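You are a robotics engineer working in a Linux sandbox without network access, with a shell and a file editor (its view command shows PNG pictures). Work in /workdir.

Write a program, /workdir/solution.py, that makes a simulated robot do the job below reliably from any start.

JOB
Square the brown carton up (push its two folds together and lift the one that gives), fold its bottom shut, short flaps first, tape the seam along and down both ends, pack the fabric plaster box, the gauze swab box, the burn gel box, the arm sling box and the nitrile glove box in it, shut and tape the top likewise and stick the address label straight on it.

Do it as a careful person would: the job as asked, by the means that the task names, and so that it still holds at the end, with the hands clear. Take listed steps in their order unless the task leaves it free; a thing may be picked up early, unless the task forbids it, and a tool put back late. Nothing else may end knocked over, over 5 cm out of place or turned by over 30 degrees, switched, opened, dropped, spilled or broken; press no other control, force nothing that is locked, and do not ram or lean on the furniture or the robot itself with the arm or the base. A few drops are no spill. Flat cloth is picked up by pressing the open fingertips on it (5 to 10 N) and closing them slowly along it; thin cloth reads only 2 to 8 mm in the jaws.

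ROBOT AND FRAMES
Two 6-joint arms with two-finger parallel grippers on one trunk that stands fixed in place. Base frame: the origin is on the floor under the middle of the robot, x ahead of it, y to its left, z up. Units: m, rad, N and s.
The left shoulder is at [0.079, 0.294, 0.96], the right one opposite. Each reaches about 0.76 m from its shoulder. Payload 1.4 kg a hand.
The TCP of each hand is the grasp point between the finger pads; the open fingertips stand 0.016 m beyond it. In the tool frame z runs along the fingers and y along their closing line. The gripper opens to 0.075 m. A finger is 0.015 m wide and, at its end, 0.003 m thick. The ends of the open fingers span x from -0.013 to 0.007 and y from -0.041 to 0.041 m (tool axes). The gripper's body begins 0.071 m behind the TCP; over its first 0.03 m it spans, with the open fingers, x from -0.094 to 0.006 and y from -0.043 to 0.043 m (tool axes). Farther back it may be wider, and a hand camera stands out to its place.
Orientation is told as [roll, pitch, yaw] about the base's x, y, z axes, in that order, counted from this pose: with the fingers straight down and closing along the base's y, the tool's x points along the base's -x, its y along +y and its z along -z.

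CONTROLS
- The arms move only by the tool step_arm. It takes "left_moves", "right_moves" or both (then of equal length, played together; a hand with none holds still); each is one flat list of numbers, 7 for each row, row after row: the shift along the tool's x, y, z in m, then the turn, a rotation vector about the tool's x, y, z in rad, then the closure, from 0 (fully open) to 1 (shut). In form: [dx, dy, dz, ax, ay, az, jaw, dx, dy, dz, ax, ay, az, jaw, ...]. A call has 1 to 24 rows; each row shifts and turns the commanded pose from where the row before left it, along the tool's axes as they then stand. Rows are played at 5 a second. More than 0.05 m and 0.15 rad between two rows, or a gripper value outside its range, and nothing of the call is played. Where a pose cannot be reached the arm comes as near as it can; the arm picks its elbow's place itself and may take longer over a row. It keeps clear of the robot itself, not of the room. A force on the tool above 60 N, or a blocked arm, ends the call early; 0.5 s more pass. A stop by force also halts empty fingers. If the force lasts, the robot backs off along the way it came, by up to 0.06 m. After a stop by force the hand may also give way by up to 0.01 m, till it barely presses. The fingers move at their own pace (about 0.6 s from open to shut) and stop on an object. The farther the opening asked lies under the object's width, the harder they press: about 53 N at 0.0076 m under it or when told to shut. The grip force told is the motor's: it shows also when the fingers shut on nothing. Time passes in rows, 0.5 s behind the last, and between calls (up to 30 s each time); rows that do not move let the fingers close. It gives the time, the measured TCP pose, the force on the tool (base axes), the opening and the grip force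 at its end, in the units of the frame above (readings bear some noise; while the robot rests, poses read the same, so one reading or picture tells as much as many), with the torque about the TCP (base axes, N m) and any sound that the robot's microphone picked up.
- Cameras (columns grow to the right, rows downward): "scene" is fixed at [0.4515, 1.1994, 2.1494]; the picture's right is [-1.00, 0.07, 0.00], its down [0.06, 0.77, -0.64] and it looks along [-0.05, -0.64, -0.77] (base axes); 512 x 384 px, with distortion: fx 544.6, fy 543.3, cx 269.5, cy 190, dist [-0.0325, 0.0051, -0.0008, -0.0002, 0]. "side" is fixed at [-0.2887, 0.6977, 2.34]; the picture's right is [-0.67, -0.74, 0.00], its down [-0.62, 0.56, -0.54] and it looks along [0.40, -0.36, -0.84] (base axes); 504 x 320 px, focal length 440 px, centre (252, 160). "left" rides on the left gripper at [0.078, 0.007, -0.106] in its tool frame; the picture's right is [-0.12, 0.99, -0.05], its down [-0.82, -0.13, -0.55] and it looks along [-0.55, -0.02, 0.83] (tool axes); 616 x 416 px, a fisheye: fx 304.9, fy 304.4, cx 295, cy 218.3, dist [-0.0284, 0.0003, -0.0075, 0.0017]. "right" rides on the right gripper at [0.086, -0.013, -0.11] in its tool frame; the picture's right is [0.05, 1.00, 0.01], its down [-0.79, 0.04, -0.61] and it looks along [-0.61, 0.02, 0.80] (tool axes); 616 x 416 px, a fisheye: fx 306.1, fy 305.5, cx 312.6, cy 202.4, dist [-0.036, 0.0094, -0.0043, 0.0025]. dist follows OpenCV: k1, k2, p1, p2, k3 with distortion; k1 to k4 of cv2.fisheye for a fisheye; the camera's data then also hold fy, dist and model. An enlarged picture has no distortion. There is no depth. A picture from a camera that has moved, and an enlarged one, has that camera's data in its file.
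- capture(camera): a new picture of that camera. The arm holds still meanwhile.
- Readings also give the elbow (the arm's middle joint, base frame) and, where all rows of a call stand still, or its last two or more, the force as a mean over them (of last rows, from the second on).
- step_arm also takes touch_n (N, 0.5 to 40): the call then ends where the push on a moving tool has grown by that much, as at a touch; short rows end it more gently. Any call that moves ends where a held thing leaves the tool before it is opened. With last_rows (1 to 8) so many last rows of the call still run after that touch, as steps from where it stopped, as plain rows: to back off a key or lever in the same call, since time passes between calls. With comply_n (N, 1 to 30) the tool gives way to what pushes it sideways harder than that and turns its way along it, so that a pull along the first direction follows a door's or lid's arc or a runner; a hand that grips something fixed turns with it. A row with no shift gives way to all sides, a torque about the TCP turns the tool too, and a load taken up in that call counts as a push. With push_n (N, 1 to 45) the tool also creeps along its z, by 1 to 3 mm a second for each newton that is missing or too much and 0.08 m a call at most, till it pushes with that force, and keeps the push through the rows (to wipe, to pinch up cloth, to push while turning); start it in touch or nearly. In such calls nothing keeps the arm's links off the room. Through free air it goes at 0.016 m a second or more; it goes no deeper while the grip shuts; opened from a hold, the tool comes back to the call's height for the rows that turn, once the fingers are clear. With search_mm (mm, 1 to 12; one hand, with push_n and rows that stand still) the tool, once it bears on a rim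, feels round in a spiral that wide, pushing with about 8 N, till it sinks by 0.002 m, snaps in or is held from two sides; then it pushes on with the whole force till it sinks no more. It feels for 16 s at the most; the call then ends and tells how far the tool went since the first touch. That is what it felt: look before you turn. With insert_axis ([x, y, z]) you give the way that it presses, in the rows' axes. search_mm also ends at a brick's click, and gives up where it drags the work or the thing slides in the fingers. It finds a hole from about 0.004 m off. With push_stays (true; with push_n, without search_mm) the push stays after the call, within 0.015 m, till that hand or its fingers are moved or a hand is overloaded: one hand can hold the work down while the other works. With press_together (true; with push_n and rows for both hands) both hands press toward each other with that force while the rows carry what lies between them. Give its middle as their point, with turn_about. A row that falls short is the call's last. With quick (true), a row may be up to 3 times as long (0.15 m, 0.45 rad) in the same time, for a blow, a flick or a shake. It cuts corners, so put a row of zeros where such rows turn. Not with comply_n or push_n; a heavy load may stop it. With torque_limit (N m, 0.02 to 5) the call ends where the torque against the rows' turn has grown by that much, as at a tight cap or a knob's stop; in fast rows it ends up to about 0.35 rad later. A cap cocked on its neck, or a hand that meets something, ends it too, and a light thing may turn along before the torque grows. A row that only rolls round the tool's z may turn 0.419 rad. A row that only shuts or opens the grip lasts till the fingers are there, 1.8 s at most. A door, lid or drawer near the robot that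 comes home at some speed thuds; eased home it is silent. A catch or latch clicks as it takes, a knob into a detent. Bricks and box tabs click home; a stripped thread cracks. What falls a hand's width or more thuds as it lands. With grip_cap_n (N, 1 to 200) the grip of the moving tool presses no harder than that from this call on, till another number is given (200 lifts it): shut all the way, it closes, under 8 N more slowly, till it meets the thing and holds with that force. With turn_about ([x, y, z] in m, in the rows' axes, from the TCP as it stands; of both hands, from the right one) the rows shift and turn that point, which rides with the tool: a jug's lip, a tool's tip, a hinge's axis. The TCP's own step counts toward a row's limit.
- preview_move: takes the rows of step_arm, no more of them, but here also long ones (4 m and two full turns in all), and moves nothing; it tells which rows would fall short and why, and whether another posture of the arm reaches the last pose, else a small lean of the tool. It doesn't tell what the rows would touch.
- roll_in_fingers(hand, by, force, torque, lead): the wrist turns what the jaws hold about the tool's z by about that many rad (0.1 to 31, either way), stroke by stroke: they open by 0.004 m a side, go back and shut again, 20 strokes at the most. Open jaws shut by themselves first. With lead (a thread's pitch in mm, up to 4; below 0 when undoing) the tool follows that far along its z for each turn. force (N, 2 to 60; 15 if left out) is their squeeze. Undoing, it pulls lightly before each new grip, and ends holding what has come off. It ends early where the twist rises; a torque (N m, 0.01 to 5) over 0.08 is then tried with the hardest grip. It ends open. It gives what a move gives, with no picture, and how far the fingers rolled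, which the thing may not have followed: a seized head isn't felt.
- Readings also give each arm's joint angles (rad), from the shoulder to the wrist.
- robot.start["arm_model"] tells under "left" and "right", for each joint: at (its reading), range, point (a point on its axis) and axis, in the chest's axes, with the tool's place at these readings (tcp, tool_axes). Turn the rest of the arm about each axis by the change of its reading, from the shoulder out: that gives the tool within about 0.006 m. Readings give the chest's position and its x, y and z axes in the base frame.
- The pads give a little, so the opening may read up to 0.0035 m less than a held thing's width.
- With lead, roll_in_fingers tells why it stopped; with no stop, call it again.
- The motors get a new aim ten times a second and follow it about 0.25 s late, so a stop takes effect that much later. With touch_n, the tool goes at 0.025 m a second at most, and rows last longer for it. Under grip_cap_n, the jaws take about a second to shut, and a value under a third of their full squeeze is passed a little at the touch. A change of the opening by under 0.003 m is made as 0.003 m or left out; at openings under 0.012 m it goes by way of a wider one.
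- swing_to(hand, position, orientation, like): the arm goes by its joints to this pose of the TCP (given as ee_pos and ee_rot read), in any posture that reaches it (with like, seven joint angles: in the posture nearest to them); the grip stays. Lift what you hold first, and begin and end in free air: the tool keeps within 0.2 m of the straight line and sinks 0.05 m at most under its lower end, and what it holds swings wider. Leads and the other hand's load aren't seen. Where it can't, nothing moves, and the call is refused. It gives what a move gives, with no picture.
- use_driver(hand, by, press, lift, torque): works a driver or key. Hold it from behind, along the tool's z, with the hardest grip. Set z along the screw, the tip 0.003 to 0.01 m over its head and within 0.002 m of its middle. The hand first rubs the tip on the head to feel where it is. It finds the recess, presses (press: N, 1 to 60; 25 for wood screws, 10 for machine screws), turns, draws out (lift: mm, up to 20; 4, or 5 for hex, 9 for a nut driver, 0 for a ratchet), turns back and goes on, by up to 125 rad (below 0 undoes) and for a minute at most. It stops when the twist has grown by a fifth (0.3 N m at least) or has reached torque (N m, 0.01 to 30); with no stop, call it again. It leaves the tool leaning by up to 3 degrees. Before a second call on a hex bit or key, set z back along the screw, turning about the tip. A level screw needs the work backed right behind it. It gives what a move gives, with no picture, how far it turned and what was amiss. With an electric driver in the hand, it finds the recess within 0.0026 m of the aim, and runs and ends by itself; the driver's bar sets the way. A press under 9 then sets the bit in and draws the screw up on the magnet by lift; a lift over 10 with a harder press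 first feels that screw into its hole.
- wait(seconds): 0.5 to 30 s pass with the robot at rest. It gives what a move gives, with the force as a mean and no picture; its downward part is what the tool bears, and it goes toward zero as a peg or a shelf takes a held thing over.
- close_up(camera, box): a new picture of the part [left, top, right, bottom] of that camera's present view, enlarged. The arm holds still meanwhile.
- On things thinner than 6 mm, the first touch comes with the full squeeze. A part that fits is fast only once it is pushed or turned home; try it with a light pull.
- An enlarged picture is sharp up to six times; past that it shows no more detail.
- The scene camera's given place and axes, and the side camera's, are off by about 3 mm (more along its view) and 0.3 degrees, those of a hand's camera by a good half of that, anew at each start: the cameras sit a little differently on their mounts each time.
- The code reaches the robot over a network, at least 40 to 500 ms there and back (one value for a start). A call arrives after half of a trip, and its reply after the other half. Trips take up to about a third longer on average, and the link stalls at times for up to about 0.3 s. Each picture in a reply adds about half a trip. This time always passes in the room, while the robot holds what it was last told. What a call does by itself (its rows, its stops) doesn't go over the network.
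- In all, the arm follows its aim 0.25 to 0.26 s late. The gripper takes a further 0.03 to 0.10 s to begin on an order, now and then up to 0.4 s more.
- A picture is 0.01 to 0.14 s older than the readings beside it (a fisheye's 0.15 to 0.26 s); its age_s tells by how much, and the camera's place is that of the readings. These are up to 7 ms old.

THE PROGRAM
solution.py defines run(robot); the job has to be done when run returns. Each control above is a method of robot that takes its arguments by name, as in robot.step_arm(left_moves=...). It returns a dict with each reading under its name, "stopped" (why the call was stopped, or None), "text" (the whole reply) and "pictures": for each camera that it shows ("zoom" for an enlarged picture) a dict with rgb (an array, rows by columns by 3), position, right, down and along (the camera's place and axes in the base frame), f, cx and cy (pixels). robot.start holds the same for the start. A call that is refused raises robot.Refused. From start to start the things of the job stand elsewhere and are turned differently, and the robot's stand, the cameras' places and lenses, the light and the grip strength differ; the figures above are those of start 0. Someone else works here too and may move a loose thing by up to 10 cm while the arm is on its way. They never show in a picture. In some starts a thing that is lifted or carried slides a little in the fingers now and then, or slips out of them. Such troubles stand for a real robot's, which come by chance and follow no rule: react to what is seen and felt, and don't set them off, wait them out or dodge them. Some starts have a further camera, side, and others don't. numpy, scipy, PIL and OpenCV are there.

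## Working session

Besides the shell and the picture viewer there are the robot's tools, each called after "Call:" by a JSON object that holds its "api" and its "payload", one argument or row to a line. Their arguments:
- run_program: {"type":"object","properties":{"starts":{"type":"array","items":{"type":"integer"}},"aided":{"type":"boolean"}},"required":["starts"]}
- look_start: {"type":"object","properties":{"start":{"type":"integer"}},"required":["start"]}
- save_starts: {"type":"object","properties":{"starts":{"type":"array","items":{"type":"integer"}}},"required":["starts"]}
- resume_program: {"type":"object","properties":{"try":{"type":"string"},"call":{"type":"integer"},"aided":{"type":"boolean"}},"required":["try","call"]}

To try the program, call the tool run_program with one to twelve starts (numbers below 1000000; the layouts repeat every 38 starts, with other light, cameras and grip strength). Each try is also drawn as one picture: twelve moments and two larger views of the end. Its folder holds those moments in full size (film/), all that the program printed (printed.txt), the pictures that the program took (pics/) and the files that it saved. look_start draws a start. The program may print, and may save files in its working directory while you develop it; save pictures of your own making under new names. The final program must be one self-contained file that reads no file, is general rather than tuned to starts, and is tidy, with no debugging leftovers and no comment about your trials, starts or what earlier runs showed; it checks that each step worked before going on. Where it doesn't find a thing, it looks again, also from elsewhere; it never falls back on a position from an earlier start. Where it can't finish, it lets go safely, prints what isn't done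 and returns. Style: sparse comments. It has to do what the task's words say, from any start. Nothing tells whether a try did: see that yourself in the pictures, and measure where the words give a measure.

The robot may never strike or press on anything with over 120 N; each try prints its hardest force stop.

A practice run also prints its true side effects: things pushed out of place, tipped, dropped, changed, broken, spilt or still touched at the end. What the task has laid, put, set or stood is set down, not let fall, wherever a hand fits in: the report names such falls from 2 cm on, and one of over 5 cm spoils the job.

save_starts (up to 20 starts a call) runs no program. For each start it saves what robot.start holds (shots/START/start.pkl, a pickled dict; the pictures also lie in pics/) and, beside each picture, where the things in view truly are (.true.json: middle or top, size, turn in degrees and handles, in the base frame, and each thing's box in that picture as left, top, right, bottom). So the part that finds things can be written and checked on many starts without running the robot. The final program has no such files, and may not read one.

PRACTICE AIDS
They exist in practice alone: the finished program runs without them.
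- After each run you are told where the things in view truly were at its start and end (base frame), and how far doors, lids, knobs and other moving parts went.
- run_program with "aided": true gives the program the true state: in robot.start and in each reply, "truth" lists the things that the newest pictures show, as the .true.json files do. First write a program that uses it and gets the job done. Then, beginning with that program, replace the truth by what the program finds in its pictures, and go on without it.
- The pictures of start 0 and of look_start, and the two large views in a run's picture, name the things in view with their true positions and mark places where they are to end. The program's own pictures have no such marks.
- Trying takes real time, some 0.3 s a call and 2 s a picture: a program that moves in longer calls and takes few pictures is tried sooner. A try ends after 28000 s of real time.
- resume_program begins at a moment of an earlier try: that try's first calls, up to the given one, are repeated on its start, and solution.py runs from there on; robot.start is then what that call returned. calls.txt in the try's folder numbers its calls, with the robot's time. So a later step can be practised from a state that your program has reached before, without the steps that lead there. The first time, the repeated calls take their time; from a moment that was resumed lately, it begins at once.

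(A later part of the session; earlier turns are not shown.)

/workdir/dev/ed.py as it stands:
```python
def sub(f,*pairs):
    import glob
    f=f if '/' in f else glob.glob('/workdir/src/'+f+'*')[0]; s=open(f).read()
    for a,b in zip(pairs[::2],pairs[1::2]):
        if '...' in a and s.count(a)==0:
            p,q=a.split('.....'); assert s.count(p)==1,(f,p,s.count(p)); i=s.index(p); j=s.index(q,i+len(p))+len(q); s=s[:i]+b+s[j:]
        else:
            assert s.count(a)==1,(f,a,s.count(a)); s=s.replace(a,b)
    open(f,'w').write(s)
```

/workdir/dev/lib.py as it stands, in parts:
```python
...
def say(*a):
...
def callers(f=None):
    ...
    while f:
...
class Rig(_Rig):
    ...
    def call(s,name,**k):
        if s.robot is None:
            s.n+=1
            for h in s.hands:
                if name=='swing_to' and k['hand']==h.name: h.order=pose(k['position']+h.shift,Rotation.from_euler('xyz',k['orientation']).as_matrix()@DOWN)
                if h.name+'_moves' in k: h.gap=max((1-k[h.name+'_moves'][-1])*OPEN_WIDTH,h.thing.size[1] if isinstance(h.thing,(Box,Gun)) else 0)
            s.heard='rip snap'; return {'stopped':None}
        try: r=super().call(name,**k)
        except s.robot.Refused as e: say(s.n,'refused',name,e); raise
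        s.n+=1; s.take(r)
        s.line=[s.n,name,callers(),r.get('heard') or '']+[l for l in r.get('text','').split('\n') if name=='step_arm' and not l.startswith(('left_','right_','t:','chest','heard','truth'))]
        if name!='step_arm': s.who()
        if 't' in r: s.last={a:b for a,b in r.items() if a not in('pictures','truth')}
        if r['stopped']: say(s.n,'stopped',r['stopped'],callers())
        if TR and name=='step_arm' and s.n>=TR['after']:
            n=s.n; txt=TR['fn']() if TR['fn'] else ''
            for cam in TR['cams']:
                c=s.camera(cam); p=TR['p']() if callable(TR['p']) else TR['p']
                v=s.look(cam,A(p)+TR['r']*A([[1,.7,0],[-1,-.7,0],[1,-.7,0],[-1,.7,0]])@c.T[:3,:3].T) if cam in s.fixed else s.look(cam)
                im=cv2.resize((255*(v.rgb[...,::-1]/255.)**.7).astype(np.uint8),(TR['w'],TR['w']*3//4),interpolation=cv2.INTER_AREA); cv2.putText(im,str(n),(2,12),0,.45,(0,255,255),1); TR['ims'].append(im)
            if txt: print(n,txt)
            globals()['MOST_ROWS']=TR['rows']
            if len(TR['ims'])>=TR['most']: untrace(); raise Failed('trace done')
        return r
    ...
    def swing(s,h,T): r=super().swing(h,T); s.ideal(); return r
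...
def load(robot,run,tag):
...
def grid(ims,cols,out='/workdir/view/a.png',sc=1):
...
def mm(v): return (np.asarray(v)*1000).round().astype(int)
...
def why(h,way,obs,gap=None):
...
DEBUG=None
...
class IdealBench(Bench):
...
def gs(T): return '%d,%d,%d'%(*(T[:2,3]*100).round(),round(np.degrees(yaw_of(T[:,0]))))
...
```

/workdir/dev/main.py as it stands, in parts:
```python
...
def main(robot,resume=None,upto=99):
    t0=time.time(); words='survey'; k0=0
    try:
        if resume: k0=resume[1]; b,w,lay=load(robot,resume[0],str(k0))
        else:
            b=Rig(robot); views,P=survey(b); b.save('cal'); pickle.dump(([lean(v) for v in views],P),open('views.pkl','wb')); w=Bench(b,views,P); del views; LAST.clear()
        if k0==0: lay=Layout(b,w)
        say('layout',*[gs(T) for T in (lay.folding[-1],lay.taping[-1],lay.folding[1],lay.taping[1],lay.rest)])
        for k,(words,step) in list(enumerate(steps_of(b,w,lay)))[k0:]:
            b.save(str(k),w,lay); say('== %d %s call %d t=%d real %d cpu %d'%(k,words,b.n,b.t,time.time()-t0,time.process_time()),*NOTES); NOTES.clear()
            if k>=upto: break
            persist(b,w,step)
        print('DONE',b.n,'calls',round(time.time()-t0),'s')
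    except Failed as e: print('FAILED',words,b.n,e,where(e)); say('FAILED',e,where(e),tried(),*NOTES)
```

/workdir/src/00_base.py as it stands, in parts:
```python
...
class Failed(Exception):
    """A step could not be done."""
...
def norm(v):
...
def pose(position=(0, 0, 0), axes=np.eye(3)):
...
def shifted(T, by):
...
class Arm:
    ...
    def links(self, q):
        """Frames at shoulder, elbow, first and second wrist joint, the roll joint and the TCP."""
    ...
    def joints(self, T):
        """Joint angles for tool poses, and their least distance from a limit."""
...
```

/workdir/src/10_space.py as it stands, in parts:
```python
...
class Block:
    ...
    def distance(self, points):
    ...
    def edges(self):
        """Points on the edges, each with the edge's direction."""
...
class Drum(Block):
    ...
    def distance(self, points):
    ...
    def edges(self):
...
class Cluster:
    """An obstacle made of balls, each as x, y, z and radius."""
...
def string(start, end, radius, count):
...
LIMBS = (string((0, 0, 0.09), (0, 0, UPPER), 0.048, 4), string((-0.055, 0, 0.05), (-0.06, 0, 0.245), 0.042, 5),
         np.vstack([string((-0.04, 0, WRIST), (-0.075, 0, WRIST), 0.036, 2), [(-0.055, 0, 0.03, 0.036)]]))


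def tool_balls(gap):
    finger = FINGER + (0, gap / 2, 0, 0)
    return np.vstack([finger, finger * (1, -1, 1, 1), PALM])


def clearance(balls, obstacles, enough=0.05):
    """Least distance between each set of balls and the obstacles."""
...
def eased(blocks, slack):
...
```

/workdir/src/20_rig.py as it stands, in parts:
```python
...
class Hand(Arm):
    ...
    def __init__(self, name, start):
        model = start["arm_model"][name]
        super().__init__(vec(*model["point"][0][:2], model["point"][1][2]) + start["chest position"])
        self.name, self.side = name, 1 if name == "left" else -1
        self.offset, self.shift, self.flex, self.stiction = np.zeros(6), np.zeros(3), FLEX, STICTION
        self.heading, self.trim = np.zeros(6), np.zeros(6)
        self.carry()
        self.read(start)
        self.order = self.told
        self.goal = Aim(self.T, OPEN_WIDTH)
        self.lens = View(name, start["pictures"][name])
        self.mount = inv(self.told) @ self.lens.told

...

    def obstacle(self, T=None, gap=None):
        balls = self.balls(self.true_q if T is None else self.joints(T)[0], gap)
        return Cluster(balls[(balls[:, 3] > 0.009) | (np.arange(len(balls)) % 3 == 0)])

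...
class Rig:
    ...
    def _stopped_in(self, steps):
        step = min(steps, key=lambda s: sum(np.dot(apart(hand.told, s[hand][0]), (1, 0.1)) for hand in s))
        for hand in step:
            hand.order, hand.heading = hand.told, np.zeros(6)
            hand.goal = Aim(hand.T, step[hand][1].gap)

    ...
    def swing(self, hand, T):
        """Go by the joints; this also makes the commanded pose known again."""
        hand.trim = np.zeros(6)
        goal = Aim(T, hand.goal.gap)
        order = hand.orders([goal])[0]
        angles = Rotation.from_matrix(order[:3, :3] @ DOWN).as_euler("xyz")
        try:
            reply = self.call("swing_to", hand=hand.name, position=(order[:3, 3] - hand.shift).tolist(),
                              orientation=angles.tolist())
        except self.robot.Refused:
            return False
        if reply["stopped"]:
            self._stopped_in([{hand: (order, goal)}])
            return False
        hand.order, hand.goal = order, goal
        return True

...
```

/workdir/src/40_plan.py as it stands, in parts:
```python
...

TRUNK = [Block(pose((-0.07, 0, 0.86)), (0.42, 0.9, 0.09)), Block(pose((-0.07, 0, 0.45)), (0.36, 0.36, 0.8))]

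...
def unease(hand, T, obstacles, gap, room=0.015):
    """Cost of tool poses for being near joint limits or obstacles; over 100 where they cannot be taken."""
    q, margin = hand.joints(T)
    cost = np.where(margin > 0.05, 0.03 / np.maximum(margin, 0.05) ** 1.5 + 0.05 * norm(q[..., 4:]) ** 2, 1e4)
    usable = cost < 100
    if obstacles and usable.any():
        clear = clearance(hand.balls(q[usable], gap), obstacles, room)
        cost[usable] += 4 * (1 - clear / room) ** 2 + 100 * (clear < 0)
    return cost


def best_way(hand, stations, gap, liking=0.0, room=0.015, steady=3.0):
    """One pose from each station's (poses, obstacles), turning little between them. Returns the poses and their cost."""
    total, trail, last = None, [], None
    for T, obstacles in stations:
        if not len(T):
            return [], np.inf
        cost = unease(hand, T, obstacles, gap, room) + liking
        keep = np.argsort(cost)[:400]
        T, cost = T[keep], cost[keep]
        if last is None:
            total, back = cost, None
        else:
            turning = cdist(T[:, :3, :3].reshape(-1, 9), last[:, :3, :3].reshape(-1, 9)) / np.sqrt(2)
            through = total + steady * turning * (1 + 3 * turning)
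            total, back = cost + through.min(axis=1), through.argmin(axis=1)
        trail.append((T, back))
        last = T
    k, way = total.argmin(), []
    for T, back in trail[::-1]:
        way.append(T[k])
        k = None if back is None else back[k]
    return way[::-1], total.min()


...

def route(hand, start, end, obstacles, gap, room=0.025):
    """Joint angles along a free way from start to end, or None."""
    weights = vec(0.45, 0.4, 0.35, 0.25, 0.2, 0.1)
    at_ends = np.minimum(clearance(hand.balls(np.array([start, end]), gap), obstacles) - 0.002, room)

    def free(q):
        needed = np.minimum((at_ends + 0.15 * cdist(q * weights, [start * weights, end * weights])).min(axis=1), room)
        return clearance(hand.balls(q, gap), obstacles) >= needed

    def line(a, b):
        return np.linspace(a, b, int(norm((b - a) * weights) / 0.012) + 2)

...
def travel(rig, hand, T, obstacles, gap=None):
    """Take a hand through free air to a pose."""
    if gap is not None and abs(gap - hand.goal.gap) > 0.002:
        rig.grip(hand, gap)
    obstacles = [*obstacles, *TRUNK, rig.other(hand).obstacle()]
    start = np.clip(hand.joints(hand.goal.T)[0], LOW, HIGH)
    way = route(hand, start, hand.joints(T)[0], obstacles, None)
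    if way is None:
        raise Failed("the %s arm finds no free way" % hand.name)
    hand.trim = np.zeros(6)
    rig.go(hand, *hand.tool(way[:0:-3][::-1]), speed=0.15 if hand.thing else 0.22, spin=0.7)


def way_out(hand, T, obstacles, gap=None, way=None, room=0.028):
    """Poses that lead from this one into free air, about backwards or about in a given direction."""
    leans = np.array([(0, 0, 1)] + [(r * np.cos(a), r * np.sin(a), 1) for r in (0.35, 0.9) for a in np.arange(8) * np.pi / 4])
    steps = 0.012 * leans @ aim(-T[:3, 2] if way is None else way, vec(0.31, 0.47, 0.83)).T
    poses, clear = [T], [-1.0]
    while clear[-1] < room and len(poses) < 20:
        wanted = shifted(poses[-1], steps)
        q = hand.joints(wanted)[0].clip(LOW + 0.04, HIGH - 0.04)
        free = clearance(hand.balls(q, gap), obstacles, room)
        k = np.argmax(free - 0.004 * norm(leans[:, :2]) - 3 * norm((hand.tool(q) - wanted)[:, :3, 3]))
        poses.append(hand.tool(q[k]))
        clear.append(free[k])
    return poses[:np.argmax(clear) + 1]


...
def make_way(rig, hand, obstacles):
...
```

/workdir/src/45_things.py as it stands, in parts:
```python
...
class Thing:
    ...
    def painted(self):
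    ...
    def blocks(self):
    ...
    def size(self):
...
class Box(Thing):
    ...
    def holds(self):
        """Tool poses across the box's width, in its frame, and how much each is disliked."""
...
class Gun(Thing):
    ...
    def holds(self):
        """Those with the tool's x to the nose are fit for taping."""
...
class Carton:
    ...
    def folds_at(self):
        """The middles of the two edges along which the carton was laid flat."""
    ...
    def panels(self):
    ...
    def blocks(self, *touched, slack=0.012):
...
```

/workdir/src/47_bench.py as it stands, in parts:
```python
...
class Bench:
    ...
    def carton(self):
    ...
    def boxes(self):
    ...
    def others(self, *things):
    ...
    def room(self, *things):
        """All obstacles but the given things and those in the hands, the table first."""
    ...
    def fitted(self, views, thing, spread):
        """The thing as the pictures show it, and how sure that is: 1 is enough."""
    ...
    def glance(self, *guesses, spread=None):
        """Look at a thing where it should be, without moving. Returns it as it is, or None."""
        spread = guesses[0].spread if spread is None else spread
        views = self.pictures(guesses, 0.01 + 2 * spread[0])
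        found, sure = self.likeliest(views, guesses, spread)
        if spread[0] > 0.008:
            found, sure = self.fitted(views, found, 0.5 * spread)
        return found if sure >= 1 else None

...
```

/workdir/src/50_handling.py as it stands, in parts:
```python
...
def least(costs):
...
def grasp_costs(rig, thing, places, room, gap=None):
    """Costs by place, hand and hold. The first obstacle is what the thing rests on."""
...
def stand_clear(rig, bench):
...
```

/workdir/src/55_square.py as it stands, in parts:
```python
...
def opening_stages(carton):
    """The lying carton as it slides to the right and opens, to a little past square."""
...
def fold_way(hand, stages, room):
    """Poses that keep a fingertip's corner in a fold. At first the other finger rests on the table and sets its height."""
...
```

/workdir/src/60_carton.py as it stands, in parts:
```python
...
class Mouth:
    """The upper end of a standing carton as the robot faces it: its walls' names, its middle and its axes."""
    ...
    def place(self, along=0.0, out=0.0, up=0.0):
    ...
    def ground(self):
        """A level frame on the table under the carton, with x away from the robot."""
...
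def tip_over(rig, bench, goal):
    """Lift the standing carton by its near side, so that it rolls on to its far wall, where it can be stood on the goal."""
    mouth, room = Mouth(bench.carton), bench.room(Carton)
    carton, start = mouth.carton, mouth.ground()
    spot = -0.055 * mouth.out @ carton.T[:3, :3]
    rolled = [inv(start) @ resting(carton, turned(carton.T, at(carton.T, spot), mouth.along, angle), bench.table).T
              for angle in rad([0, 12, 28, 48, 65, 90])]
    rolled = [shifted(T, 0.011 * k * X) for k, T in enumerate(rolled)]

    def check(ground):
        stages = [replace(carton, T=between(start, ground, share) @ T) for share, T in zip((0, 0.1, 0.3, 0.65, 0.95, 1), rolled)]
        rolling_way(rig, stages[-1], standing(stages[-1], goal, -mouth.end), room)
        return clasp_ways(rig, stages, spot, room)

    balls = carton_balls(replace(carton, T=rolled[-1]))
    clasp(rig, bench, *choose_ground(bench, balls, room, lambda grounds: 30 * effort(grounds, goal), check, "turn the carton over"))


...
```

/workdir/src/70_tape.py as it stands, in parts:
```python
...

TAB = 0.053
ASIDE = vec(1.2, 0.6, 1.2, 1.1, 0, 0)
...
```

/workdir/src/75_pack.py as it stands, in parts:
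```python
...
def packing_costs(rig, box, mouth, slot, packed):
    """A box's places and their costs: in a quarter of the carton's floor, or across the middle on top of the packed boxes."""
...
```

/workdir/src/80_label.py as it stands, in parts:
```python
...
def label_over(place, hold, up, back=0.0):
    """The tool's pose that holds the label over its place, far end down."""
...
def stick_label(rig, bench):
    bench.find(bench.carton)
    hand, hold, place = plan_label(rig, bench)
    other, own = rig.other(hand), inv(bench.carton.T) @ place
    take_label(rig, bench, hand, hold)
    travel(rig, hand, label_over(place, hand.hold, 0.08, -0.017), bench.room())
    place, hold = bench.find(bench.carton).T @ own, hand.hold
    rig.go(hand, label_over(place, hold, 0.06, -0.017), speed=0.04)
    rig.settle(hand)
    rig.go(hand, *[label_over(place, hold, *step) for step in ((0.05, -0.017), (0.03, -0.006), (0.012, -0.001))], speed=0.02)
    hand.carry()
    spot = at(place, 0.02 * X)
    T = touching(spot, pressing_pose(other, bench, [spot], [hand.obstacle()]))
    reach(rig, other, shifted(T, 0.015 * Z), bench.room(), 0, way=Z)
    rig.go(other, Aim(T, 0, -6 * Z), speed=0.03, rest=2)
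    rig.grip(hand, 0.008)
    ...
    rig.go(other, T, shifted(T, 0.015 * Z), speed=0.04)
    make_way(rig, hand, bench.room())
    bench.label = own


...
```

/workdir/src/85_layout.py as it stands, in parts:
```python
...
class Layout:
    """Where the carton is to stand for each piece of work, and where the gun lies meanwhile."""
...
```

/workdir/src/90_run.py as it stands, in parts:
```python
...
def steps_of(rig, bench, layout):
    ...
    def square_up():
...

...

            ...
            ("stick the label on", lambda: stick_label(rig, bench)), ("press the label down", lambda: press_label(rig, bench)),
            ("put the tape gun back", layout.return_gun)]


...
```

```bash
cd /workdir; awk '$1>=836 && $1<=852' runs/083_start30/who.txt | cut -c1-150 | sed 's/step_arm //'; grep -B5 -A3 snap runs/083_start30/who.txt | head -9 | cut -c1-150| sed 's/step_arm //'; cat /tmp/dry.txt | sort -n | cut -c1-260
```

```text
836 press:84<roll:95<tape_seam:164 r[285 103 985] g21.8 F[5.5 6.4 4.7] e[-6 -4 -2] rip
837 press:84<roll:95<tape_seam:164 r[281 104 975] g21.8 F[5.5 5.8 3.3] e[ 1 -6  6] 
838 press:84<roll:95<tape_seam:164 r[281 105 969] g21.8 F[5.3 5.8 4. ] e[ 0 -2  2] 
839 press:84<roll:95<tape_seam:164 r[280 103 960] g21.8 F[5.  6.8 6. ] e[-1 -1  6] rip
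840 press:84<roll:95<tape_seam:164 r[280 103 954] g21.8 F[5.2 6.9 6. ] e[-1 -1  6] 
841 press:84<roll:95<tape_seam:164 r[279 102 948] g21.8 F[4.9 7.3 6.6] e[0 0 6] rip
842 press:84<roll:95<tape_seam:164 r[279 103 940] g21.8 F[5.  7.  5.9] e[0 0 7] 
843 press:84<roll:95<tape_seam:164 r[279 102 937] g21.8 F[4.9 7.3 6.3] e[0 0 5] 
844 cut:110<tape_seam:164 r[278  99 932] g21.8 F[5.6 2.6 3. ] e[4 4 6] snap, rip
845 hover:78<cut:114<tape_seam:164 r[282 107 982] g21.8 F[ 7.   0.  -0.5] e[  8 -25 -25] 
846 hover:79<cut:114<tape_seam:164 r[282 105 979] g21.8 F[ 6.5 -0.1 -0.8] e[1 0 1] 
847 let_go_of_top:141<tape_seam:165 l[410 -61 865] g0.0 F[ 0.2 -0.9 -0.2] e[1 1 2] 
848 withdraw:169<let_go_of_top:142<tape_seam:165 l[461   0 973] g0.0 F[-0.2  0.6  0.4] e[ -49  -60 -107] 
849 travel:137<let_go_of_top:143<tape_seam:165 l[218 701 936] g0.0 F[-0.1 -0.2 -0.6] e[ 241 -710   37] 
850 withdraw:169<tape_seam:166 r[ 295   98 1018] g21.8 F[ 7.1 -0.4 -1.5] e[-13   2 -36] 
851 travel:137<hover:158<lay:56 r[ 620 -193 1103] g21.8 F[-2.2 -0.5 -0.7] e[-334  307 -111] snap
852 travel:137<hover:158<lay:56 r[ 395 -535  846] g21.8 F[-7.8  0.5 11.8] e[218 362 214] 
311 press:84<roll:95<tape_seam:164 r[ 194  123 1024] g21.8 F[-3.7  4.3  0.6] e[0 0 4] 
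312 press:84<roll:95<tape_seam:164 r[ 194  123 1016] g21.8 F[-4.   4.3  1. ] e[0 0 4] rip
313 press:84<roll:95<tape_seam:164 r[ 194  122 1014] g21.8 F[-4.2  4.4  1.4] e[0 0 2] 
314 cut:110<tape_seam:164 r[ 195  121 1008] g21.8 F[-1.9  1.3  1.2] e[0 4 1] 
315 cut:110<tape_seam:164 r[ 208  105 1025] g21.8 F[-1.5  1.2  0.7] e[0 6 2] 
316 cut:110<tape_seam:164 r[ 221   89 1041] g21.8 F[-2.4  1.1  2.4] e[0 5 0] snap
317 hover:78<cut:114<tape_seam:164 r[ 195  119 1051] g21.8 F[-0.1  0.2  0.4] e[ 13  -8 -25] 
318 hover:79<cut:114<tape_seam:164 r[ 195  123 1055] g21.8 F[0.4 0.6 0.9] e[-1 -1 -2] 
319 hover:79<cut:114<tape_seam:164 r[ 194  123 1054] g21.8 F[0.3 0.7 1.5] e[ 0 -1  0] 
```

```bash
cd /workdir; cat > dev/build.sh <<'E'
#!/bin/sh
cd /workdir; cat src/[0-9]*.py | grep -v 'if DEBUG' > solution.py; python3 -m py_compile solution.py; wc solution.py
E
chmod +x dev/build.sh
cat > dev/t.py <<'E'
from ed import sub
sub('10','''def tool_balls(gap):''','''OWN_ARM = Cluster(string((0, 0, 0), (0, 0, UPPER), 0.05, 7))


def tool_balls(gap):''','''0.03, 0.036)]]))


OWN''','''0.03, 0.036)]]))
OWN''')
sub('20','''        self.order = self.told
        self.goal''','''        self.order, self.adrift = self.told, False
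        self.goal''',
'''    def obstacle(self, T''','''    def clearance(self, q, obstacles, gap=None, enough=0.05):
        balls = self.balls(q, gap)
        tool, shoulder = balls[:, 2:2 * len(FINGER) + len(PALM):4], inv(self.links(q)[0])
        own = OWN_ARM.distance(tool[..., :3] @ shoulder[:, :3, :3].mT + shoulder[:, None, :3, 3]) - tool[..., 3]
        return np.minimum(clearance(balls, obstacles, enough), own.min(axis=1))

    def obstacle(self, T''',
'''            stopped = self.call("step_arm".....stopped)
''','''            reply = self.call("step_arm", **moves, **options)
            stopped = reply["stopped"]
            for hand in ways:
                hand.goal = batch[-1][hand][1]
                if hand.name + " hand out of reach" in reply["text"]:
                    hand.adrift = True
                    stopped = stopped or (norm(hand.miss) > 0.012 and "a pose was out of reach")
            if stopped:
                self._stopped_in([before] + batch)
                raise Failed("a move was stopped: %s" % stopped)
''',
'''hand.order, hand.heading = hand.told, np.zeros(6)''','''hand.order, hand.heading, hand.adrift = hand.told, np.zeros(6), True''',
'''        hand.order, hand.goal = order, goal
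''','''        hand.order, hand.goal, hand.adrift = order, goal, False
''')
sub('40','''(-0.07, 0, 0.86)), (0.42, 0.9, 0.09))''','''(-0.07, 0, 0.86)), (0.44, 0.9, 0.1))''',
'''clear = clearance(hand.balls(q[usable], gap), obstacles, room)''','''clear = hand.clearance(q[usable], obstacles, gap, room)''',
'''clearance(hand.balls(np.array([start, end]), gap), obstacles)''','''hand.clearance(np.array([start, end]), obstacles)''',
'''return clearance(hand.balls(q, gap), obstacles) >= needed''','''return hand.clearance(q, obstacles) >= needed''',
'''def route(hand, start, end, obstacles, gap, room''','''def route(hand, start, end, obstacles, room''',
'''obstacles, None)
    if way is None''','''obstacles)
    if way is None''',
'''free = clearance(hand.balls(q, gap), obstacles, room)''','''free = hand.clearance(q, obstacles, gap, room)''',
'''    hand.trim = np.zeros(6)
    rig.go(hand, *hand.tool(way[:0:-3][::-1]), speed=0.15 if hand.thing else 0.22, spin=0.7)
''','''    hand.trim = np.zeros(6)
    if hand.adrift:
        rig.swing(hand, hand.goal.T)
    rig.go(hand, *hand.tool(way[:0:-3][::-1]), speed=0.15 if hand.thing else 0.22, spin=0.7)
    if hand.adrift:
        rig.swing(hand, T)
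''')
sub('50','''        make_way(rig, hand, bench.room())
        rig.swing(hand, hand.park)
''','''        make_way(rig, hand, bench.room())
''')
sub('47','''    def fitted(self, views, thing, spread):.....pair[1])
''','''    def fitted(self, views, thing, spread, trust=0.0):
        """The thing as the pictures show it, and how sure that is: 1 is enough. With trust, edges can make up for colour."""
        hiders = self.others(thing) + TRUNK
        found, support = fit(views, thing, np.asarray(spread), hiders)
        share = found.colour.share(views, found.painted(), hiders)
        if DEBUG: DEBUG(self, views, thing, found, support, share)
        return found, support / 0.27 * np.clip(share / 0.35, trust, 1)

    def likeliest(self, views, guesses, spread, trust=0.0):
        return max((self.fitted(views, guess, spread, trust) for guess in guesses), key=lambda pair: pair[1])
''','''found, sure = self.likeliest(views, guesses, spread)
''','''found, sure = self.likeliest(views, guesses, spread, 0.5)
''','''found, 0.5 * spread)''','''found, 0.5 * spread, 0.5)''')
sub('60','''              for angle in rad([0, 12, 28, 48, 65, 90])]
    rolled = [shifted(T, 0.011 * k * X) for k, T in enumerate(rolled)]
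''','''              for angle in rad([0, 15, 32, 46, 70, 80, 90])]
    rolled = [shifted(T, vec(0.009 * k, 0, lift)) for k, (T, lift) in enumerate(zip(rolled, (0, 0, 0.005, 0.025, 0.04, 0.015, 0)))]
''','''zip((0, 0.1, 0.3, 0.65, 0.95, 1), rolled)''','''zip((0, 0.05, 0.15, 0.4, 0.75, 1, 1), rolled)''')
sub('70','TAB = 0.053','TAB = 0.05')
sub('90','''layout.return_gun)]''','''layout.return_gun), ("take the hands away", lambda: stand_clear(rig, bench))]''')
E
dev/py t.py; sleep 200; cat /tmp/dry.txt | sort -n | cut -c1-260; pgrep -f t_dry
```

```text
8812
8821
8838
8871
```

```bash
cd /workdir; cat > dev/t.py <<'E'
from ed import sub
sub('/workdir/dev/lib.py',"return {'stopped':None}","return {'stopped':None,'text':''}",
"if name=='step_arm' and not l.startswith(('left_','right_','t:','chest','heard','truth'))]","if name=='step_arm' and not l.startswith(('left_','right_','t:','chest','heard','truth')) and 'joints allow' not in l]\n        if s.line[4:]: say(s.n,'TEXT',callers(),*[l.replace('out of reach, approached as far as the arm can','OOR')[:170] for l in s.line[4:]])")
sub('/workdir/dev/main.py',"print('DONE',b.n,'calls',round(time.time()-t0),'s')","import resource; print('DONE',b.n,'calls',round(time.time()-t0),'s',resource.getrusage(0).ru_maxrss>>10,'MB')")
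E
dev/py t.py; sleep 420; cat /tmp/dry.txt | sort -n | cut -c1-260; pgrep -f t_dry; ls -t /tmp/dry_*.pkl | head -2
```

```text
8812
8821
8838
8871
/tmp/dry_36.pkl
/tmp/dry_37.pkl
```

```bash
cd /workdir; while pgrep -f t_dry.py >/dev/null; do sleep 3; done; cat /tmp/dry.txt | sort -n | sed 's/limit //g;s/<put_aside:[0-9]*//g;s/<fetch:[0-9]*//g;s/<make_room:[0-9]*//g;s/<bring:[0-9]*//g' | cut -c1-250; dev/sol
```

```text
Still running in the background as job /tmp/bash_jobs.1000/3a4b21cc1368 (pid 9430).
```

```bash
kill -- -$(cat /tmp/bash_jobs.1000/3a4b21cc1368/pid); cd /workdir; cat /tmp/dry.txt | sort -n | sed 's/limit //g;s/<put_aside:[0-9]*//g;s/<fetch:[0-9]*//g;s/<make_room:[0-9]*//g;s/<bring:[0-9]*//g' | cut -c1-230; dev/sol
```

```text
(no output)
```

```bash
cd /workdir; ls -la /tmp/dry.txt; ps aux --sort=-%cpu | head -5 | cut -c1-200; ls -lt /tmp/dry_*.pkl | head -3
```

```text
-rw-r--r-- 1 agent agent 0 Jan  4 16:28 /tmp/dry.txt
USER       PID %CPU %MEM    VSZ   RSS TTY      STAT START   TIME COMMAND
root         1  0.2  0.3  66560 14188 ?        S<Ll 10:46   1:06 /process_api --firecracker-init --addr 0.0.0.0:2024 --max-ws-buffer-size 32768 --block-local-connections --log-vsock-port 5002 --contro
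-rw-r--r-- 1 agent agent 13073062 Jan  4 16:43 /tmp/dry_36.pkl
-rw-r--r-- 1 agent agent 13072736 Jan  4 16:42 /tmp/dry_37.pkl
-rw-r--r-- 1 agent agent 13072894 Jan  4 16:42 /tmp/dry_34.pkl
```

```bash
cd /workdir; kill 8821 8838 8871; sleep 2; cat /tmp/dry.txt | sort -n | sed 's/limit //g;s/<put_aside:[0-9]*//g;s/<fetch:[0-9]*//g;s/<make_room:[0-9]*//g;s/<bring:[0-9]*//g' | cut -c1-230; dev/sol; sed -i 's/grep -v/grep --line-buffered -v/g; s/| cut/| stdbuf -oL cut/' dev/py
```

```text
0 44,0,25 44,0,45 44,0,30 44,0,45 59,-32,60 (5s) FAIL pack the boxes: the arm sling box cannot be taken as needed @fetch:104<pack_one:34 346 37s
1 46,-8,20 46,-8,40 48,-8,25 48,-8,35 49,-52,-120 (5s) FAIL pack the boxes: NR lay down the arm sling box @bring:109<pack_one:34 328 38s
2 44,-6,20 44,-6,45 44,-6,30 44,-6,35 52,-42,60 (6s) FAIL stick the label on: NR take the label @plan_label:28<stick_label:47 531 50s
3 43,-16,10 41,-13,45 41,-16,10 41,-16,25 37,-55,30 (7s) FAIL stick the label on: the right arm finds no free way @travel:135<make_way:174<stick_label:64 541 62s
4 36,-3,35 36,-3,40 38,-11,20 38,-17,15 54,-45,45 (9s) FAIL stick the label on: NR take the label @plan_label:28<stick_label:47 523 67s r take:49<tape_seam:148 J4 -0.02
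5 38,-3,30 38,-3,40 40,-11,25 40,-11,25 54,-40,60 (8s) FAIL stick the label on: NR take the label @plan_label:28<stick_label:47 527 69s r take:49<tape_seam:148 J4 -0.01
6 41,-3,25 41,-3,40 41,-8,30 41,-8,30 47,-42,75 (8s) FAIL stick the label on: NR take the label @plan_label:28<stick_label:47 501 49s r take:49<tape_seam:148 J4 -0.01
7 43,-17,10 46,-6,40 46,-17,5 43,-14,25 49,-62,-105 (7s) FAIL pack the boxes: NR lay down the fabric plaster box @bring:109<pack_one:34 302 42s
8 49,-5,15 49,-1,45 49,-5,20 51,-5,40 52,-42,60 (5s) FAIL stick the label on: NR take the label @plan_label:28<stick_label:47 497 53s
9 33,-6,35 33,-6,35 36,-16,5 38,-14,20 52,-45,60 (10s) FAIL stick the label on: NR take the label @plan_label:28<stick_label:47 514 78s
10 49,-1,15 49,7,55 49,0,20 51,7,55 54,-27,60 (5s) FAIL pack the boxes: NR move the arm sling box @put_aside:92<pack_one:34 302 34s
11 38,-14,20 40,-13,40 41,-17,5 40,-17,25 34,-55,45 (7s) FAIL stick the label on: the right arm finds no free way @travel:135<make_way:174<stick_label:64 565 68s
12 38,0,35 38,0,45 40,-11,25 40,-11,25 59,-35,60 (9s) FAIL stick the label on: NR take the label @plan_label:28<stick_label:47 510 64s
14 41,7,30 44,7,55 44,-3,30 44,-3,40 52,-40,-120 (6s) FAIL pack the boxes: NR move the gauze swab box @put_aside:92<pack_one:34 314 82s
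15 48,2,20 49,7,55 48,2,25 49,3,50 52,-30,60 (4s) FAIL stick the label on: NR take the label @plan_label:28<stick_label:47 508 45s
16 41,7,30 43,10,60 44,-6,30 44,-6,35 37,-32,-75 (7s) FAIL tape the bottom: the left arm finds no free way @travel:135<let_go_of_top:143<tape_seam:165 197 24s
17 38,-5,30 38,-5,40 40,-11,25 40,-11,25 42,-45,60 (7s) FAIL pack the boxes: NR lay down the nitrile glove box @bring:109<pack_one:34 331 42s
18  FAIL layout: NR turn the tape gun round @place_gun:83<__init__:23 2 8s
19 35,-8,30 35,-8,35 36,-8,25 38,-14,20 30,-50,45 (8s) OK 570 60s
20 44,2,25 44,2,50 44,-3,30 44,-3,40 54,-37,75 (6s) FAIL stick the label on: NR take the label @plan_label:28<stick_label:47 545 57s
21 35,-14,20 35,-14,20 36,-11,20 38,-19,15 30,-55,-150 (7s) FAIL square the carton: NR push the carton's folds @push_folds:58<square:94<square_up:8 46 22s
22 43,-9,20 43,-9,30 43,-17,5 41,-16,25 42,-57,30 (6s) OK 542 40s r take:49<tape_seam:148 J4 -0.03
23 40,0,30 40,0,45 43,-8,30 43,-8,30 54,-42,-105 (6s) FAIL pack the boxes: NR lay down the arm sling box @bring:109<pack_one:34 286 28s r take:49<tape_seam:148 J4 -0.03
24 49,-1,15 49,3,50 49,-1,20 49,-1,40 57,-35,60 (4s) OK 605 51s l take_label:37<stick_label:49 J4 -0.06 l take_label:42<stick_label:49 J4 -0.03
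25 40,3,30 40,3,50 43,-5,35 43,-5,35 44,-40,75 (6s) FAIL tape the bottom: the left arm finds no free way @travel:135<let_go_of_top:143<tape_seam:165 212 23s
26 44,5,25 48,7,55 46,5,25 49,5,55 54,-25,60 (5s) FAIL pack the boxes: the arm sling box cannot be taken as needed @fetch:104<pack_one:34 380 50s
27 38,-3,35 38,-3,40 41,-8,30 41,-8,30 39,-35,-60 (6s) FAIL square the carton: NR push the carton's folds @push_folds:58<square:94<square_up:8 45 13s
28 40,-9,25 40,-9,35 41,-11,25 41,-11,25 37,-47,45 (6s) FAIL pack the boxes: NR lay down the fabric plaster box @bring:109<pack_one:34 288 27s
29 44,3,25 46,3,50 44,3,30 48,3,50 54,-35,-105 (5s) FAIL pack the boxes: NR move the gauze swab box @put_aside:92<pack_one:34 342 36s
30 36,-8,30 36,-8,50 38,-11,25 40,-11,25 39,-47,45 (6s) OK 541 56s
31 46,2,20 48,7,55 48,2,25 48,3,50 44,-35,90 (4s) FAIL pack the boxes: NR lay down the fabric plaster box @bring:109<pack_one:34 317 40s
32 41,-6,20 41,-6,45 43,-6,25 43,-11,30 42,-52,-120 (8s) FAIL stick the label on: NR take the label @plan_label:28<stick_label:47 498 51s
33 41,-11,20 41,-11,35 41,-11,25 41,-11,25 37,-47,45 (5s) OK 565 58s
34 41,0,30 41,0,45 43,-5,30 43,-5,35 54,-35,75 (6s) FAIL stick the label on: NR take the label @plan_label:28<stick_label:47 542 57s
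35  FAIL layout: NR turn the tape gun round @place_gun:83<__init__:23 2 4s
36 49,-3,15 49,3,50 49,-3,20 49,-3,40 54,-37,60 (5s) OK 561 51s
37 36,2,35 36,2,50 38,-5,35 41,-6,35 52,-42,-120 (8s) FAIL stand the carton up: NR stand the carton up @rolling_way:164<stand_up:170<stand:208 54 14s
```

```bash
cd /workdir; cat > dev/t.py <<'E'
from lib import *
for st in (2,4,5,6,8,9,12,15,20,32,34,3,11,24,30):
    b,w,lay,k=pickle.load(open(f'/tmp/dry_{st}.pkl','rb')); mouth,feeder=Mouth(w.carton),w.things[FEEDER.name]
    places = [pose(mouth.place(0, out), aim(Z, way * mouth.along)) for out, way in product((-0.039, 0.039), (-1, 1))]
    over = np.array([label_over(place, pose(-0.045 * X), 0.012) @ pose(0.045 * X) for place in places])
    c=grasp_costs(b, LABEL, over, w.room(), 0.008).min(0); t=grasp_costs(b, LABEL, feeder.T, w.room(FEEDER) + eased(feeder.blocks()[1:], 0.008)); t0=grasp_costs(b, LABEL, feeder.T, w.room(FEEDER,Carton,GUN))
    f=lambda c:' '.join(''.join('.' if x>100 else '#' for x in c[h,fl::2]) for h in (0,1) for fl in (0,1))
    print(st,gs(mouth.ground()),gs(feeder.T)); print('  put ',f(c)); print('  take',f(t)); print('  free',f(t0))
E
dev/py t.py
```

```text
2 44,-6,35 61,28,-8
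  put  ...####...... ......####... ...#......... ........##...
  take ##........### #####.......# ............. .............
  free ##........### #####.......# ............. .............
4 38,-17,15 53,31,-1
  put  ...####...... ......####... ...###....... .........#...
  take #..........## ##........... .........#### .............
  free #..........## ##........... .........#### .............
5 40,-11,25 48,33,6
  put  ...####...... ......####... ...###....... .........#...
  take ...........## #............ ........##### ...........##
  free ...........## #............ ........##### ...........##
6 41,-8,30 54,29,4
  put  ...####...... ......####... ...##........ ........##...
  take ..........### ##..........# .......#####. ...........##
  free ..........### ##..........# .......###### ...........##
8 51,-5,40 62,32,11
  put  ...####...... ......####... ............. .......###...
  take #......###### ####......##. ............. .............
  free #......###### ####......##. ............. .............
9 38,-14,20 59,22,-5
  put  ...####...... ......####... ...###....... .........#...
  take #.......####. ####.......## ......######. ..........###
  free #.......####. ####.......## ......######. ..........###
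12 40,-11,25 52,38,1
  put  ...####...... ......####... ...###....... ........##...
  take ............# ###.......... ............. .............
  free ............# ###.......... ............. .............
15 49,3,50 57,48,11
  put  ...####...... ......####... ............. .......###...
  take .#........### #####........ ............. .............
  free .#........### #####........ ............. .............
20 44,-3,40 53,35,10
  put  ...####...... ......####... ...#......... ........##...
  take ..........### ##..........# ............. .............
  free ..........### ##..........# ............. .............
32 43,-11,30 57,25,-1
  put  ...####...... ......####... ...##........ ........##...
  take .........#### ##..........# .......#####. ...........##
  free .........#### ##..........# .......###### ...........##
34 43,-5,35 52,40,6
  put  ...####...... ......####... ...##........ ........##...
  take ............# ###.......... ............. .............
  free ............# ###.......... ............. .............
3 41,-16,25 62,10,-13
  put  ...####...... ......####... ...##........ .......###...
  take ##....####... #####....#### .....####.... ........#####
  free ##....####### #####....#### .....######## ........#####
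11 40,-17,25 61,10,-15
  put  ...####...... ......####... ...##........ .......###...
  take ###...#####.. #####....#### .....#####... ........#####
  free ###...####### #####....#### .....######## ........#####
24 49,-1,40 63,34,15
  put  ...####...... ......####... ...#......... ........##...
  take #.....####### ####.....###. ............. .............
  free #.....####### ####.....###. ............. .............
30 40,-11,25 66,17,-8
  put  ...####...... ......####... ...###....... .........#...
  take ###########.. ############# .......#..... .............
  free ###########.. ############# .......####.. ...........##
```

```bash
cd /workdir; cat > dev/t.py <<'E'
from lib import *
f=lambda c:'/'.join('%d'%min(x,999) for x in c.min(axis=-1))
for st in (0,1,7,10,14,17,23,26,28,29,31):
    b,w,lay,k=pickle.load(open(f'/tmp/dry_{st}.pkl','rb')); mouth=Mouth(w.carton)
    print(st,gs(mouth.ground()),{s:x.name[:3] for s,x in w.packed.items()})
    for box in w.boxes:
        print('   ',box.name[:3],gs(box.T),'first',f(grasp_costs(b, box, box.T, w.room(box))),'alone',f(grasp_costs(b, box, box.T, w.room(*w.things.values()))),*[(s,f(packing_costs(b, box, mouth, s, w.packed.values())[1].min(0))) for s in [s for s in QUARTERS if s not in w.packed] or [ON_TOP]])
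E
dev/py t.py
```

```text
0 45,0,30 {(-1, 1): 'bur', (-1, -1): 'fab', (1, 1): 'gau', (1, -1): 'nit'}
    arm 71,-36,98 first 999/999 alone 999/999 ((0, 0), '1/1')
1 48,-8,25 {(-1, 1): 'nit', (1, 1): 'fab', (-1, -1): 'bur'}
    arm 62,-47,102 first 999/1 alone 999/1 ((1, -1), '105/109')
    gau 51,26,-18 first 0/999 alone 0/999 ((1, -1), '105/105')
7 46,-18,5 {(1, 1): 'bur', (-1, 1): 'nit', (-1, -1): 'gau'}
    arm 26,-61,101 first 999/0 alone 999/0 ((1, -1), '106/105')
    fab 42,23,72 first 0/0 alone 0/0 ((1, -1), '107/107')
10 49,0,20 {(-1, 1): 'fab', (1, 1): 'nit', (-1, -1): 'gau'}
    arm 55,40,-46 first 0/999 alone 0/999 ((1, -1), '105/4')
    bur 73,-27,-37 first 999/109 alone 999/109 ((1, -1), '4/3')
14 45,-3,30 {(-1, 1): 'bur', (-1, -1): 'fab', (1, 1): 'nit'}
    arm 37,-33,-44 first 1/0 alone 1/0 ((1, -1), '105/107')
    gau 45,44,-160 first 0/999 alone 0/999 ((1, -1), '105/4')
17 40,-11,25 {(1, 1): 'fab', (-1, 1): 'gau', (-1, -1): 'bur'}
    nit 54,-57,15 first 999/0 alone 999/0 ((1, -1), '105/106')
    arm 29,-51,-83 first 999/0 alone 999/0 ((1, -1), '105/107')
23 43,-8,30 {(-1, -1): 'bur', (-1, 1): 'fab', (1, 1): 'nit'}
    arm 40,37,-89 first 0/999 alone 0/999 ((1, -1), '104/108')
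    gau 67,-35,32 first 999/3 alone 999/0 ((1, -1), '104/105')
26 46,5,25 {(-1, 1): 'bur', (-1, -1): 'nit', (1, 1): 'fab', (1, -1): 'gau'}
    arm 76,-25,-61 first 999/999 alone 999/999 ((0, 0), '1/3')
28 41,-11,25 {(1, 1): 'bur', (-1, 1): 'nit', (-1, -1): 'arm'}
    fab 36,24,24 first 0/0 alone 0/0 ((1, -1), '105/108')
    gau 47,20,-37 first 0/999 alone 0/999 ((1, -1), '104/105')
29 45,3,30 {(1, 1): 'arm', (-1, -1): 'bur', (-1, 1): 'nit'}
    fab 29,42,-41 first 0/999 alone 0/999 ((1, -1), '104/107')
    gau 72,-24,139 first 999/5 alone 999/5 ((1, -1), '105/4')
31 48,2,25 {(1, 1): 'nit', (-1, 1): 'gau', (-1, -1): 'bur'}
    arm 37,42,-10 first 0/999 alone 0/999 ((1, -1), '104/105')
    fab 59,-29,-1 first 999/0 alone 999/0 ((1, -1), '105/107')
```

```bash
cd /workdir; cat > dev/t.py <<'E'
from lib import *
f=lambda c:'/'.join('%d'%min(x,999) for x in c.min(axis=-1))
for st in (1,7,14,17,23,28,31):
    b,w,lay,k=pickle.load(open(f'/tmp/dry_{st}.pkl','rb')); mouth=Mouth(w.carton); box=w.boxes[0]
    print(st,gs(mouth.ground()),box.size,*[f(packing_costs(b, box, mouth, s, [])[1].min(0)) for s in QUARTERS])
    P,c=packing_costs(b, box, mouth, (1,-1), w.packed.values())
    for h in (0,1):
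        p,k=least(c[:,h]); H=b.hands[h]; T=P[p]@box.holds()[0][k]; q,m=H.joints(T); B=H.balls(q,box.size[1]+.006)
        d={str(key):(x.distance(B[:,:3])-B[:,3]) for key,x in w.carton.panels().items()}
        print('  ',h,p,k,T[:3,2].round(2),'m%.2f'%m,*['%s b%d %d'%(key,x.argmin(),x.min()*1000) for key,x in d.items() if x.min()<0])
print(mouth.near,mouth.left)
E
dev/py t.py
```

```text
1 48,-8,25 [0.076 0.049 0.028] 2/108 2/2 105/107 105/2
   0 1 90 [-0.05 -0.32 -0.94] m0.43 ('back', 1) b68 -2 ('left', 1) b90 -4
   1 1 5 [-0.25  0.38 -0.89] m0.59 ('front', 1) b105 -11 back b35 -2 ('back', 1) b35 -1 ('left', 1) b32 -4
7 46,-18,5 [0.075 0.049 0.028] 106/106 3/3 106/105 106/2
   0 2 76 [ 0.01 -0.58 -0.82] m0.22 back b71 0 ('left', 1) b90 -6
   1 1 5 [-0.11  0.44 -0.89] m0.83 ('front', 1) b105 -5 back b35 -2 ('back', 1) b35 -1 ('left', 1) b32 -4
14 45,-3,30 [0.08  0.052 0.03 ] 2/108 2/2 105/107 104/2
   0 0 67 [-0.05 -0.2  -0.98] m0.50 back b71 0 ('back', 1) b71 0 ('left', 1) b93 -4
   1 1 5 [-0.28  0.36 -0.89] m0.60 ('front', 1) b105 -8 back b35 -3 ('back', 1) b35 -3 ('left', 1) b32 -7
17 40,-11,25 [0.08  0.048 0.032] 2/106 2/2 105/106 104/2
   0 0 67 [-0.07 -0.2  -0.98] m0.28 ('left', 1) b93 -4
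   1 1 5 [-0.25  0.38 -0.89] m0.77 ('front', 1) b105 -7 back b35 -1 ('back', 1) b35 -1 ('left', 1) b32 -6
23 43,-8,30 [0.078 0.051 0.029] 2/107 2/2 104/107 105/2
   0 2 67 [-0.02 -0.21 -0.98] m0.35 ('left', 1) b92 -4
   1 0 34 [ 0.02 -0.33 -0.94] m0.40 back b35 0 left b30 -8 ('left', 1) b75 -9
28 41,-11,25 [0.08  0.047 0.024] 2/108 2/2 105/108 104/2
   0 0 67 [-0.07 -0.2  -0.98] m0.17 ('left', 1) b93 -4
   1 1 2 [-0.31  0.73 -0.61] m0.58 ('front', 1) b105 -9 right b94 -9 back b35 -7 ('back', 1) b34 -1
31 48,2,25 [0.075 0.049 0.028] 2/110 2/3 104/105 5/2
   0 2 67 [-0.04 -0.21 -0.98] m0.51 ('left', 1) b93 -4
   1 1 5 [-0.25  0.38 -0.89] m0.20 ('front', 1) b105 -5 back b35 -2 ('back', 1) b35 -1 ('left', 1) b32 -4
back left
```

```bash
cd /workdir; cat >> dev/lib.py <<'E'
def plan_view(w,title='',zones=True,extra=()):
    im=np.full((250,420,3),255,np.uint8); f=lambda P:np.c_[190-P[:,1]*270,255-P[:,0]*270].astype(np.int32)
    def blk(b,col):
        if isinstance(b,Cluster): [cv2.circle(im,tuple(map(int,f(p[None])[0])),int(p[3]*270),col,1) for p in b.balls[::3]]
        else: cv2.polylines(im,[cv2.convexHull(f(b.edges()[:,:3] if isinstance(b,Drum) else b.corners))],True,col,1)
    for u,z in w.zones*zones: blk(z,(200,230,200))
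    for b in (w.top,TRUNK[0]): blk(b,(0,0,0))
    for t in w.things.values():
        for b in t.blocks(): blk(b,(255,0,0) if isinstance(t,Box) else (0,0,255) if isinstance(t,Gun) else (60,110,160))
        if isinstance(t,Box): cv2.putText(im,t.name[0],tuple(map(int,f(t.T[None,:3,3])[0]+(-4,4))),0,.4,(0,0,0))
    for b in extra: blk(b,(255,0,255))
    for h in w.rig.hands: cv2.circle(im,tuple(map(int,f(h.base[None])[0])),5,(0,0,0),-1); cv2.circle(im,tuple(map(int,f(h.base[None])[0])),int(.6*270),(200,200,200),1)
    cv2.putText(im,str(title),(2,14),0,.5,(0,0,0)); return im
E
cat > dev/t.py <<'E'
from lib import *
ims=[]
for st in (0,26,21,27,37):
    ims.append(plan_view(IdealBench(st),st)); b,w,lay,k=pickle.load(open(f'/tmp/dry_{st}.pkl','rb')); ims.append(plan_view(w,k))
Layout.place_gun=lambda s:None
for st in (18,35):
    w=IdealBench(st); Layout(w.rig,w); ims.append(plan_view(w,st))
grid(ims,4)
E
dev/py t.py
```

```text
(no output)
```

View /workdir/view/a.png

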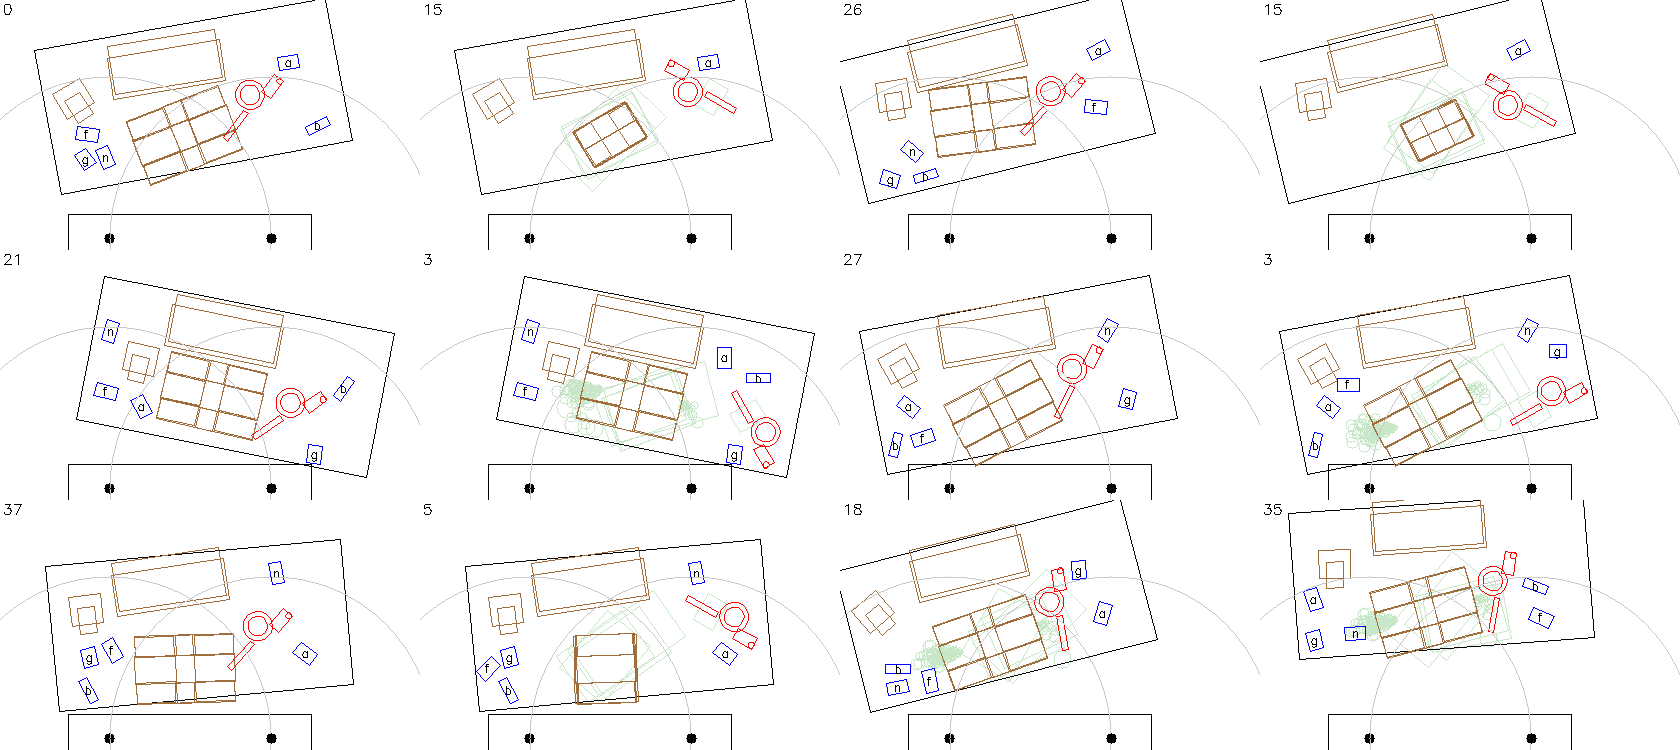

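```bash
cd /workdir; cat > dev/t.py <<'E'
from lib import *
for st in (21,27):
    b,w,lay,k=pickle.load(open(f'/tmp/dry_{st}.pkl','rb')); S=opening_stages(w.carton); room=w.room(Carton)
    print(st,mm(w.carton.folds_at()).tolist(),[(n[:5],len(t.blocks())) for n,t in w.things.items()])
    for h in b.hands:
        way,gap,c=fold_way(h,S,room); print(round(c,1))
        if c>100: why(h,way,[eased(room[:1],.004)+room[1:]+TRUNK+eased(s.blocks(),.004) for s in S],gap)
for st in range(38):
    w=IdealBench(st); S=opening_stages(w.carton); print(st,*['%d'%fold_way(h,S,w.room(Carton,GUN,*BOXES))[2] for h in w.rig.hands],end='; ')
E
W=900 dev/py t.py
```

```text
21 [[445, 99, 738], [363, -262, 744]] [('carto', 12), ('leafl', 2), ('label', 2), ('tape ', 5), ('nitri', 1), ('arm s', 1), ('burn ', 1), ('fabri', 1), ('gauze', 1)]
130.6
left z[ 0.6 -0.4 -0.6] J3:0.67 o5/b33:-8 | z[ 0.6 -0.4 -0.6] J3:0.69 o28/b39:4 | z[ 0.6 -0.4 -0.6] J3:0.69 o5/b82:2 | z[ 0.6 -0.6 -0.5] J4:0.33 o0/b3:3 | z[ 0.6 -0.6 -0.5] J4:0.27 o0/b3:2
5.0
27 [[254, 263, 736], [427, -64, 742]] [('carto', 12), ('leafl', 2), ('label', 2), ('tape ', 5), ('nitri', 1), ('arm s', 1), ('burn ', 1), ('fabri', 1), ('gauze', 1)]
394.3
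left z[ 0.5 -0.4 -0.8] J3:0.14 o17/b94:-44 | z[ 0.2 -0.4 -0.9] J3:0.35 o0/b0:2 | z[ 0.2 -0.4 -0.9] J3:0.36 o0/b0:2 | z[ 0.2 -0.4 -0.9] J3:0.39 o28/b39:2 | z[ 0.3 -0.7 -0.6] J3:0.41 o0/b82:-5
4.7
0 9 4; 1 9 4; 2 9 5; 3 9 4; 4 9 4; 5 9 4; 6 9 4; 7 9 4; 8 9 4; 9 9 4; 10 9 4; 11 9 4; 12 9 4; 13 9 4; 14 9 4; 15 9 4; 16 9 4; 17 9 4; 18 9 4; 19 9 4; 20 9 4; 21 130 4; 22 9 4; 23 9 4; 24 9 4; 25 9 4; 26 9 4; 27 394 4; 28 9 4; 29 9 4; 30 9 5; 31 9 4; 32 9 4; 33 9 4; 34 9 4; 35 9 4; 36 9 4; 37 9 5; 
```

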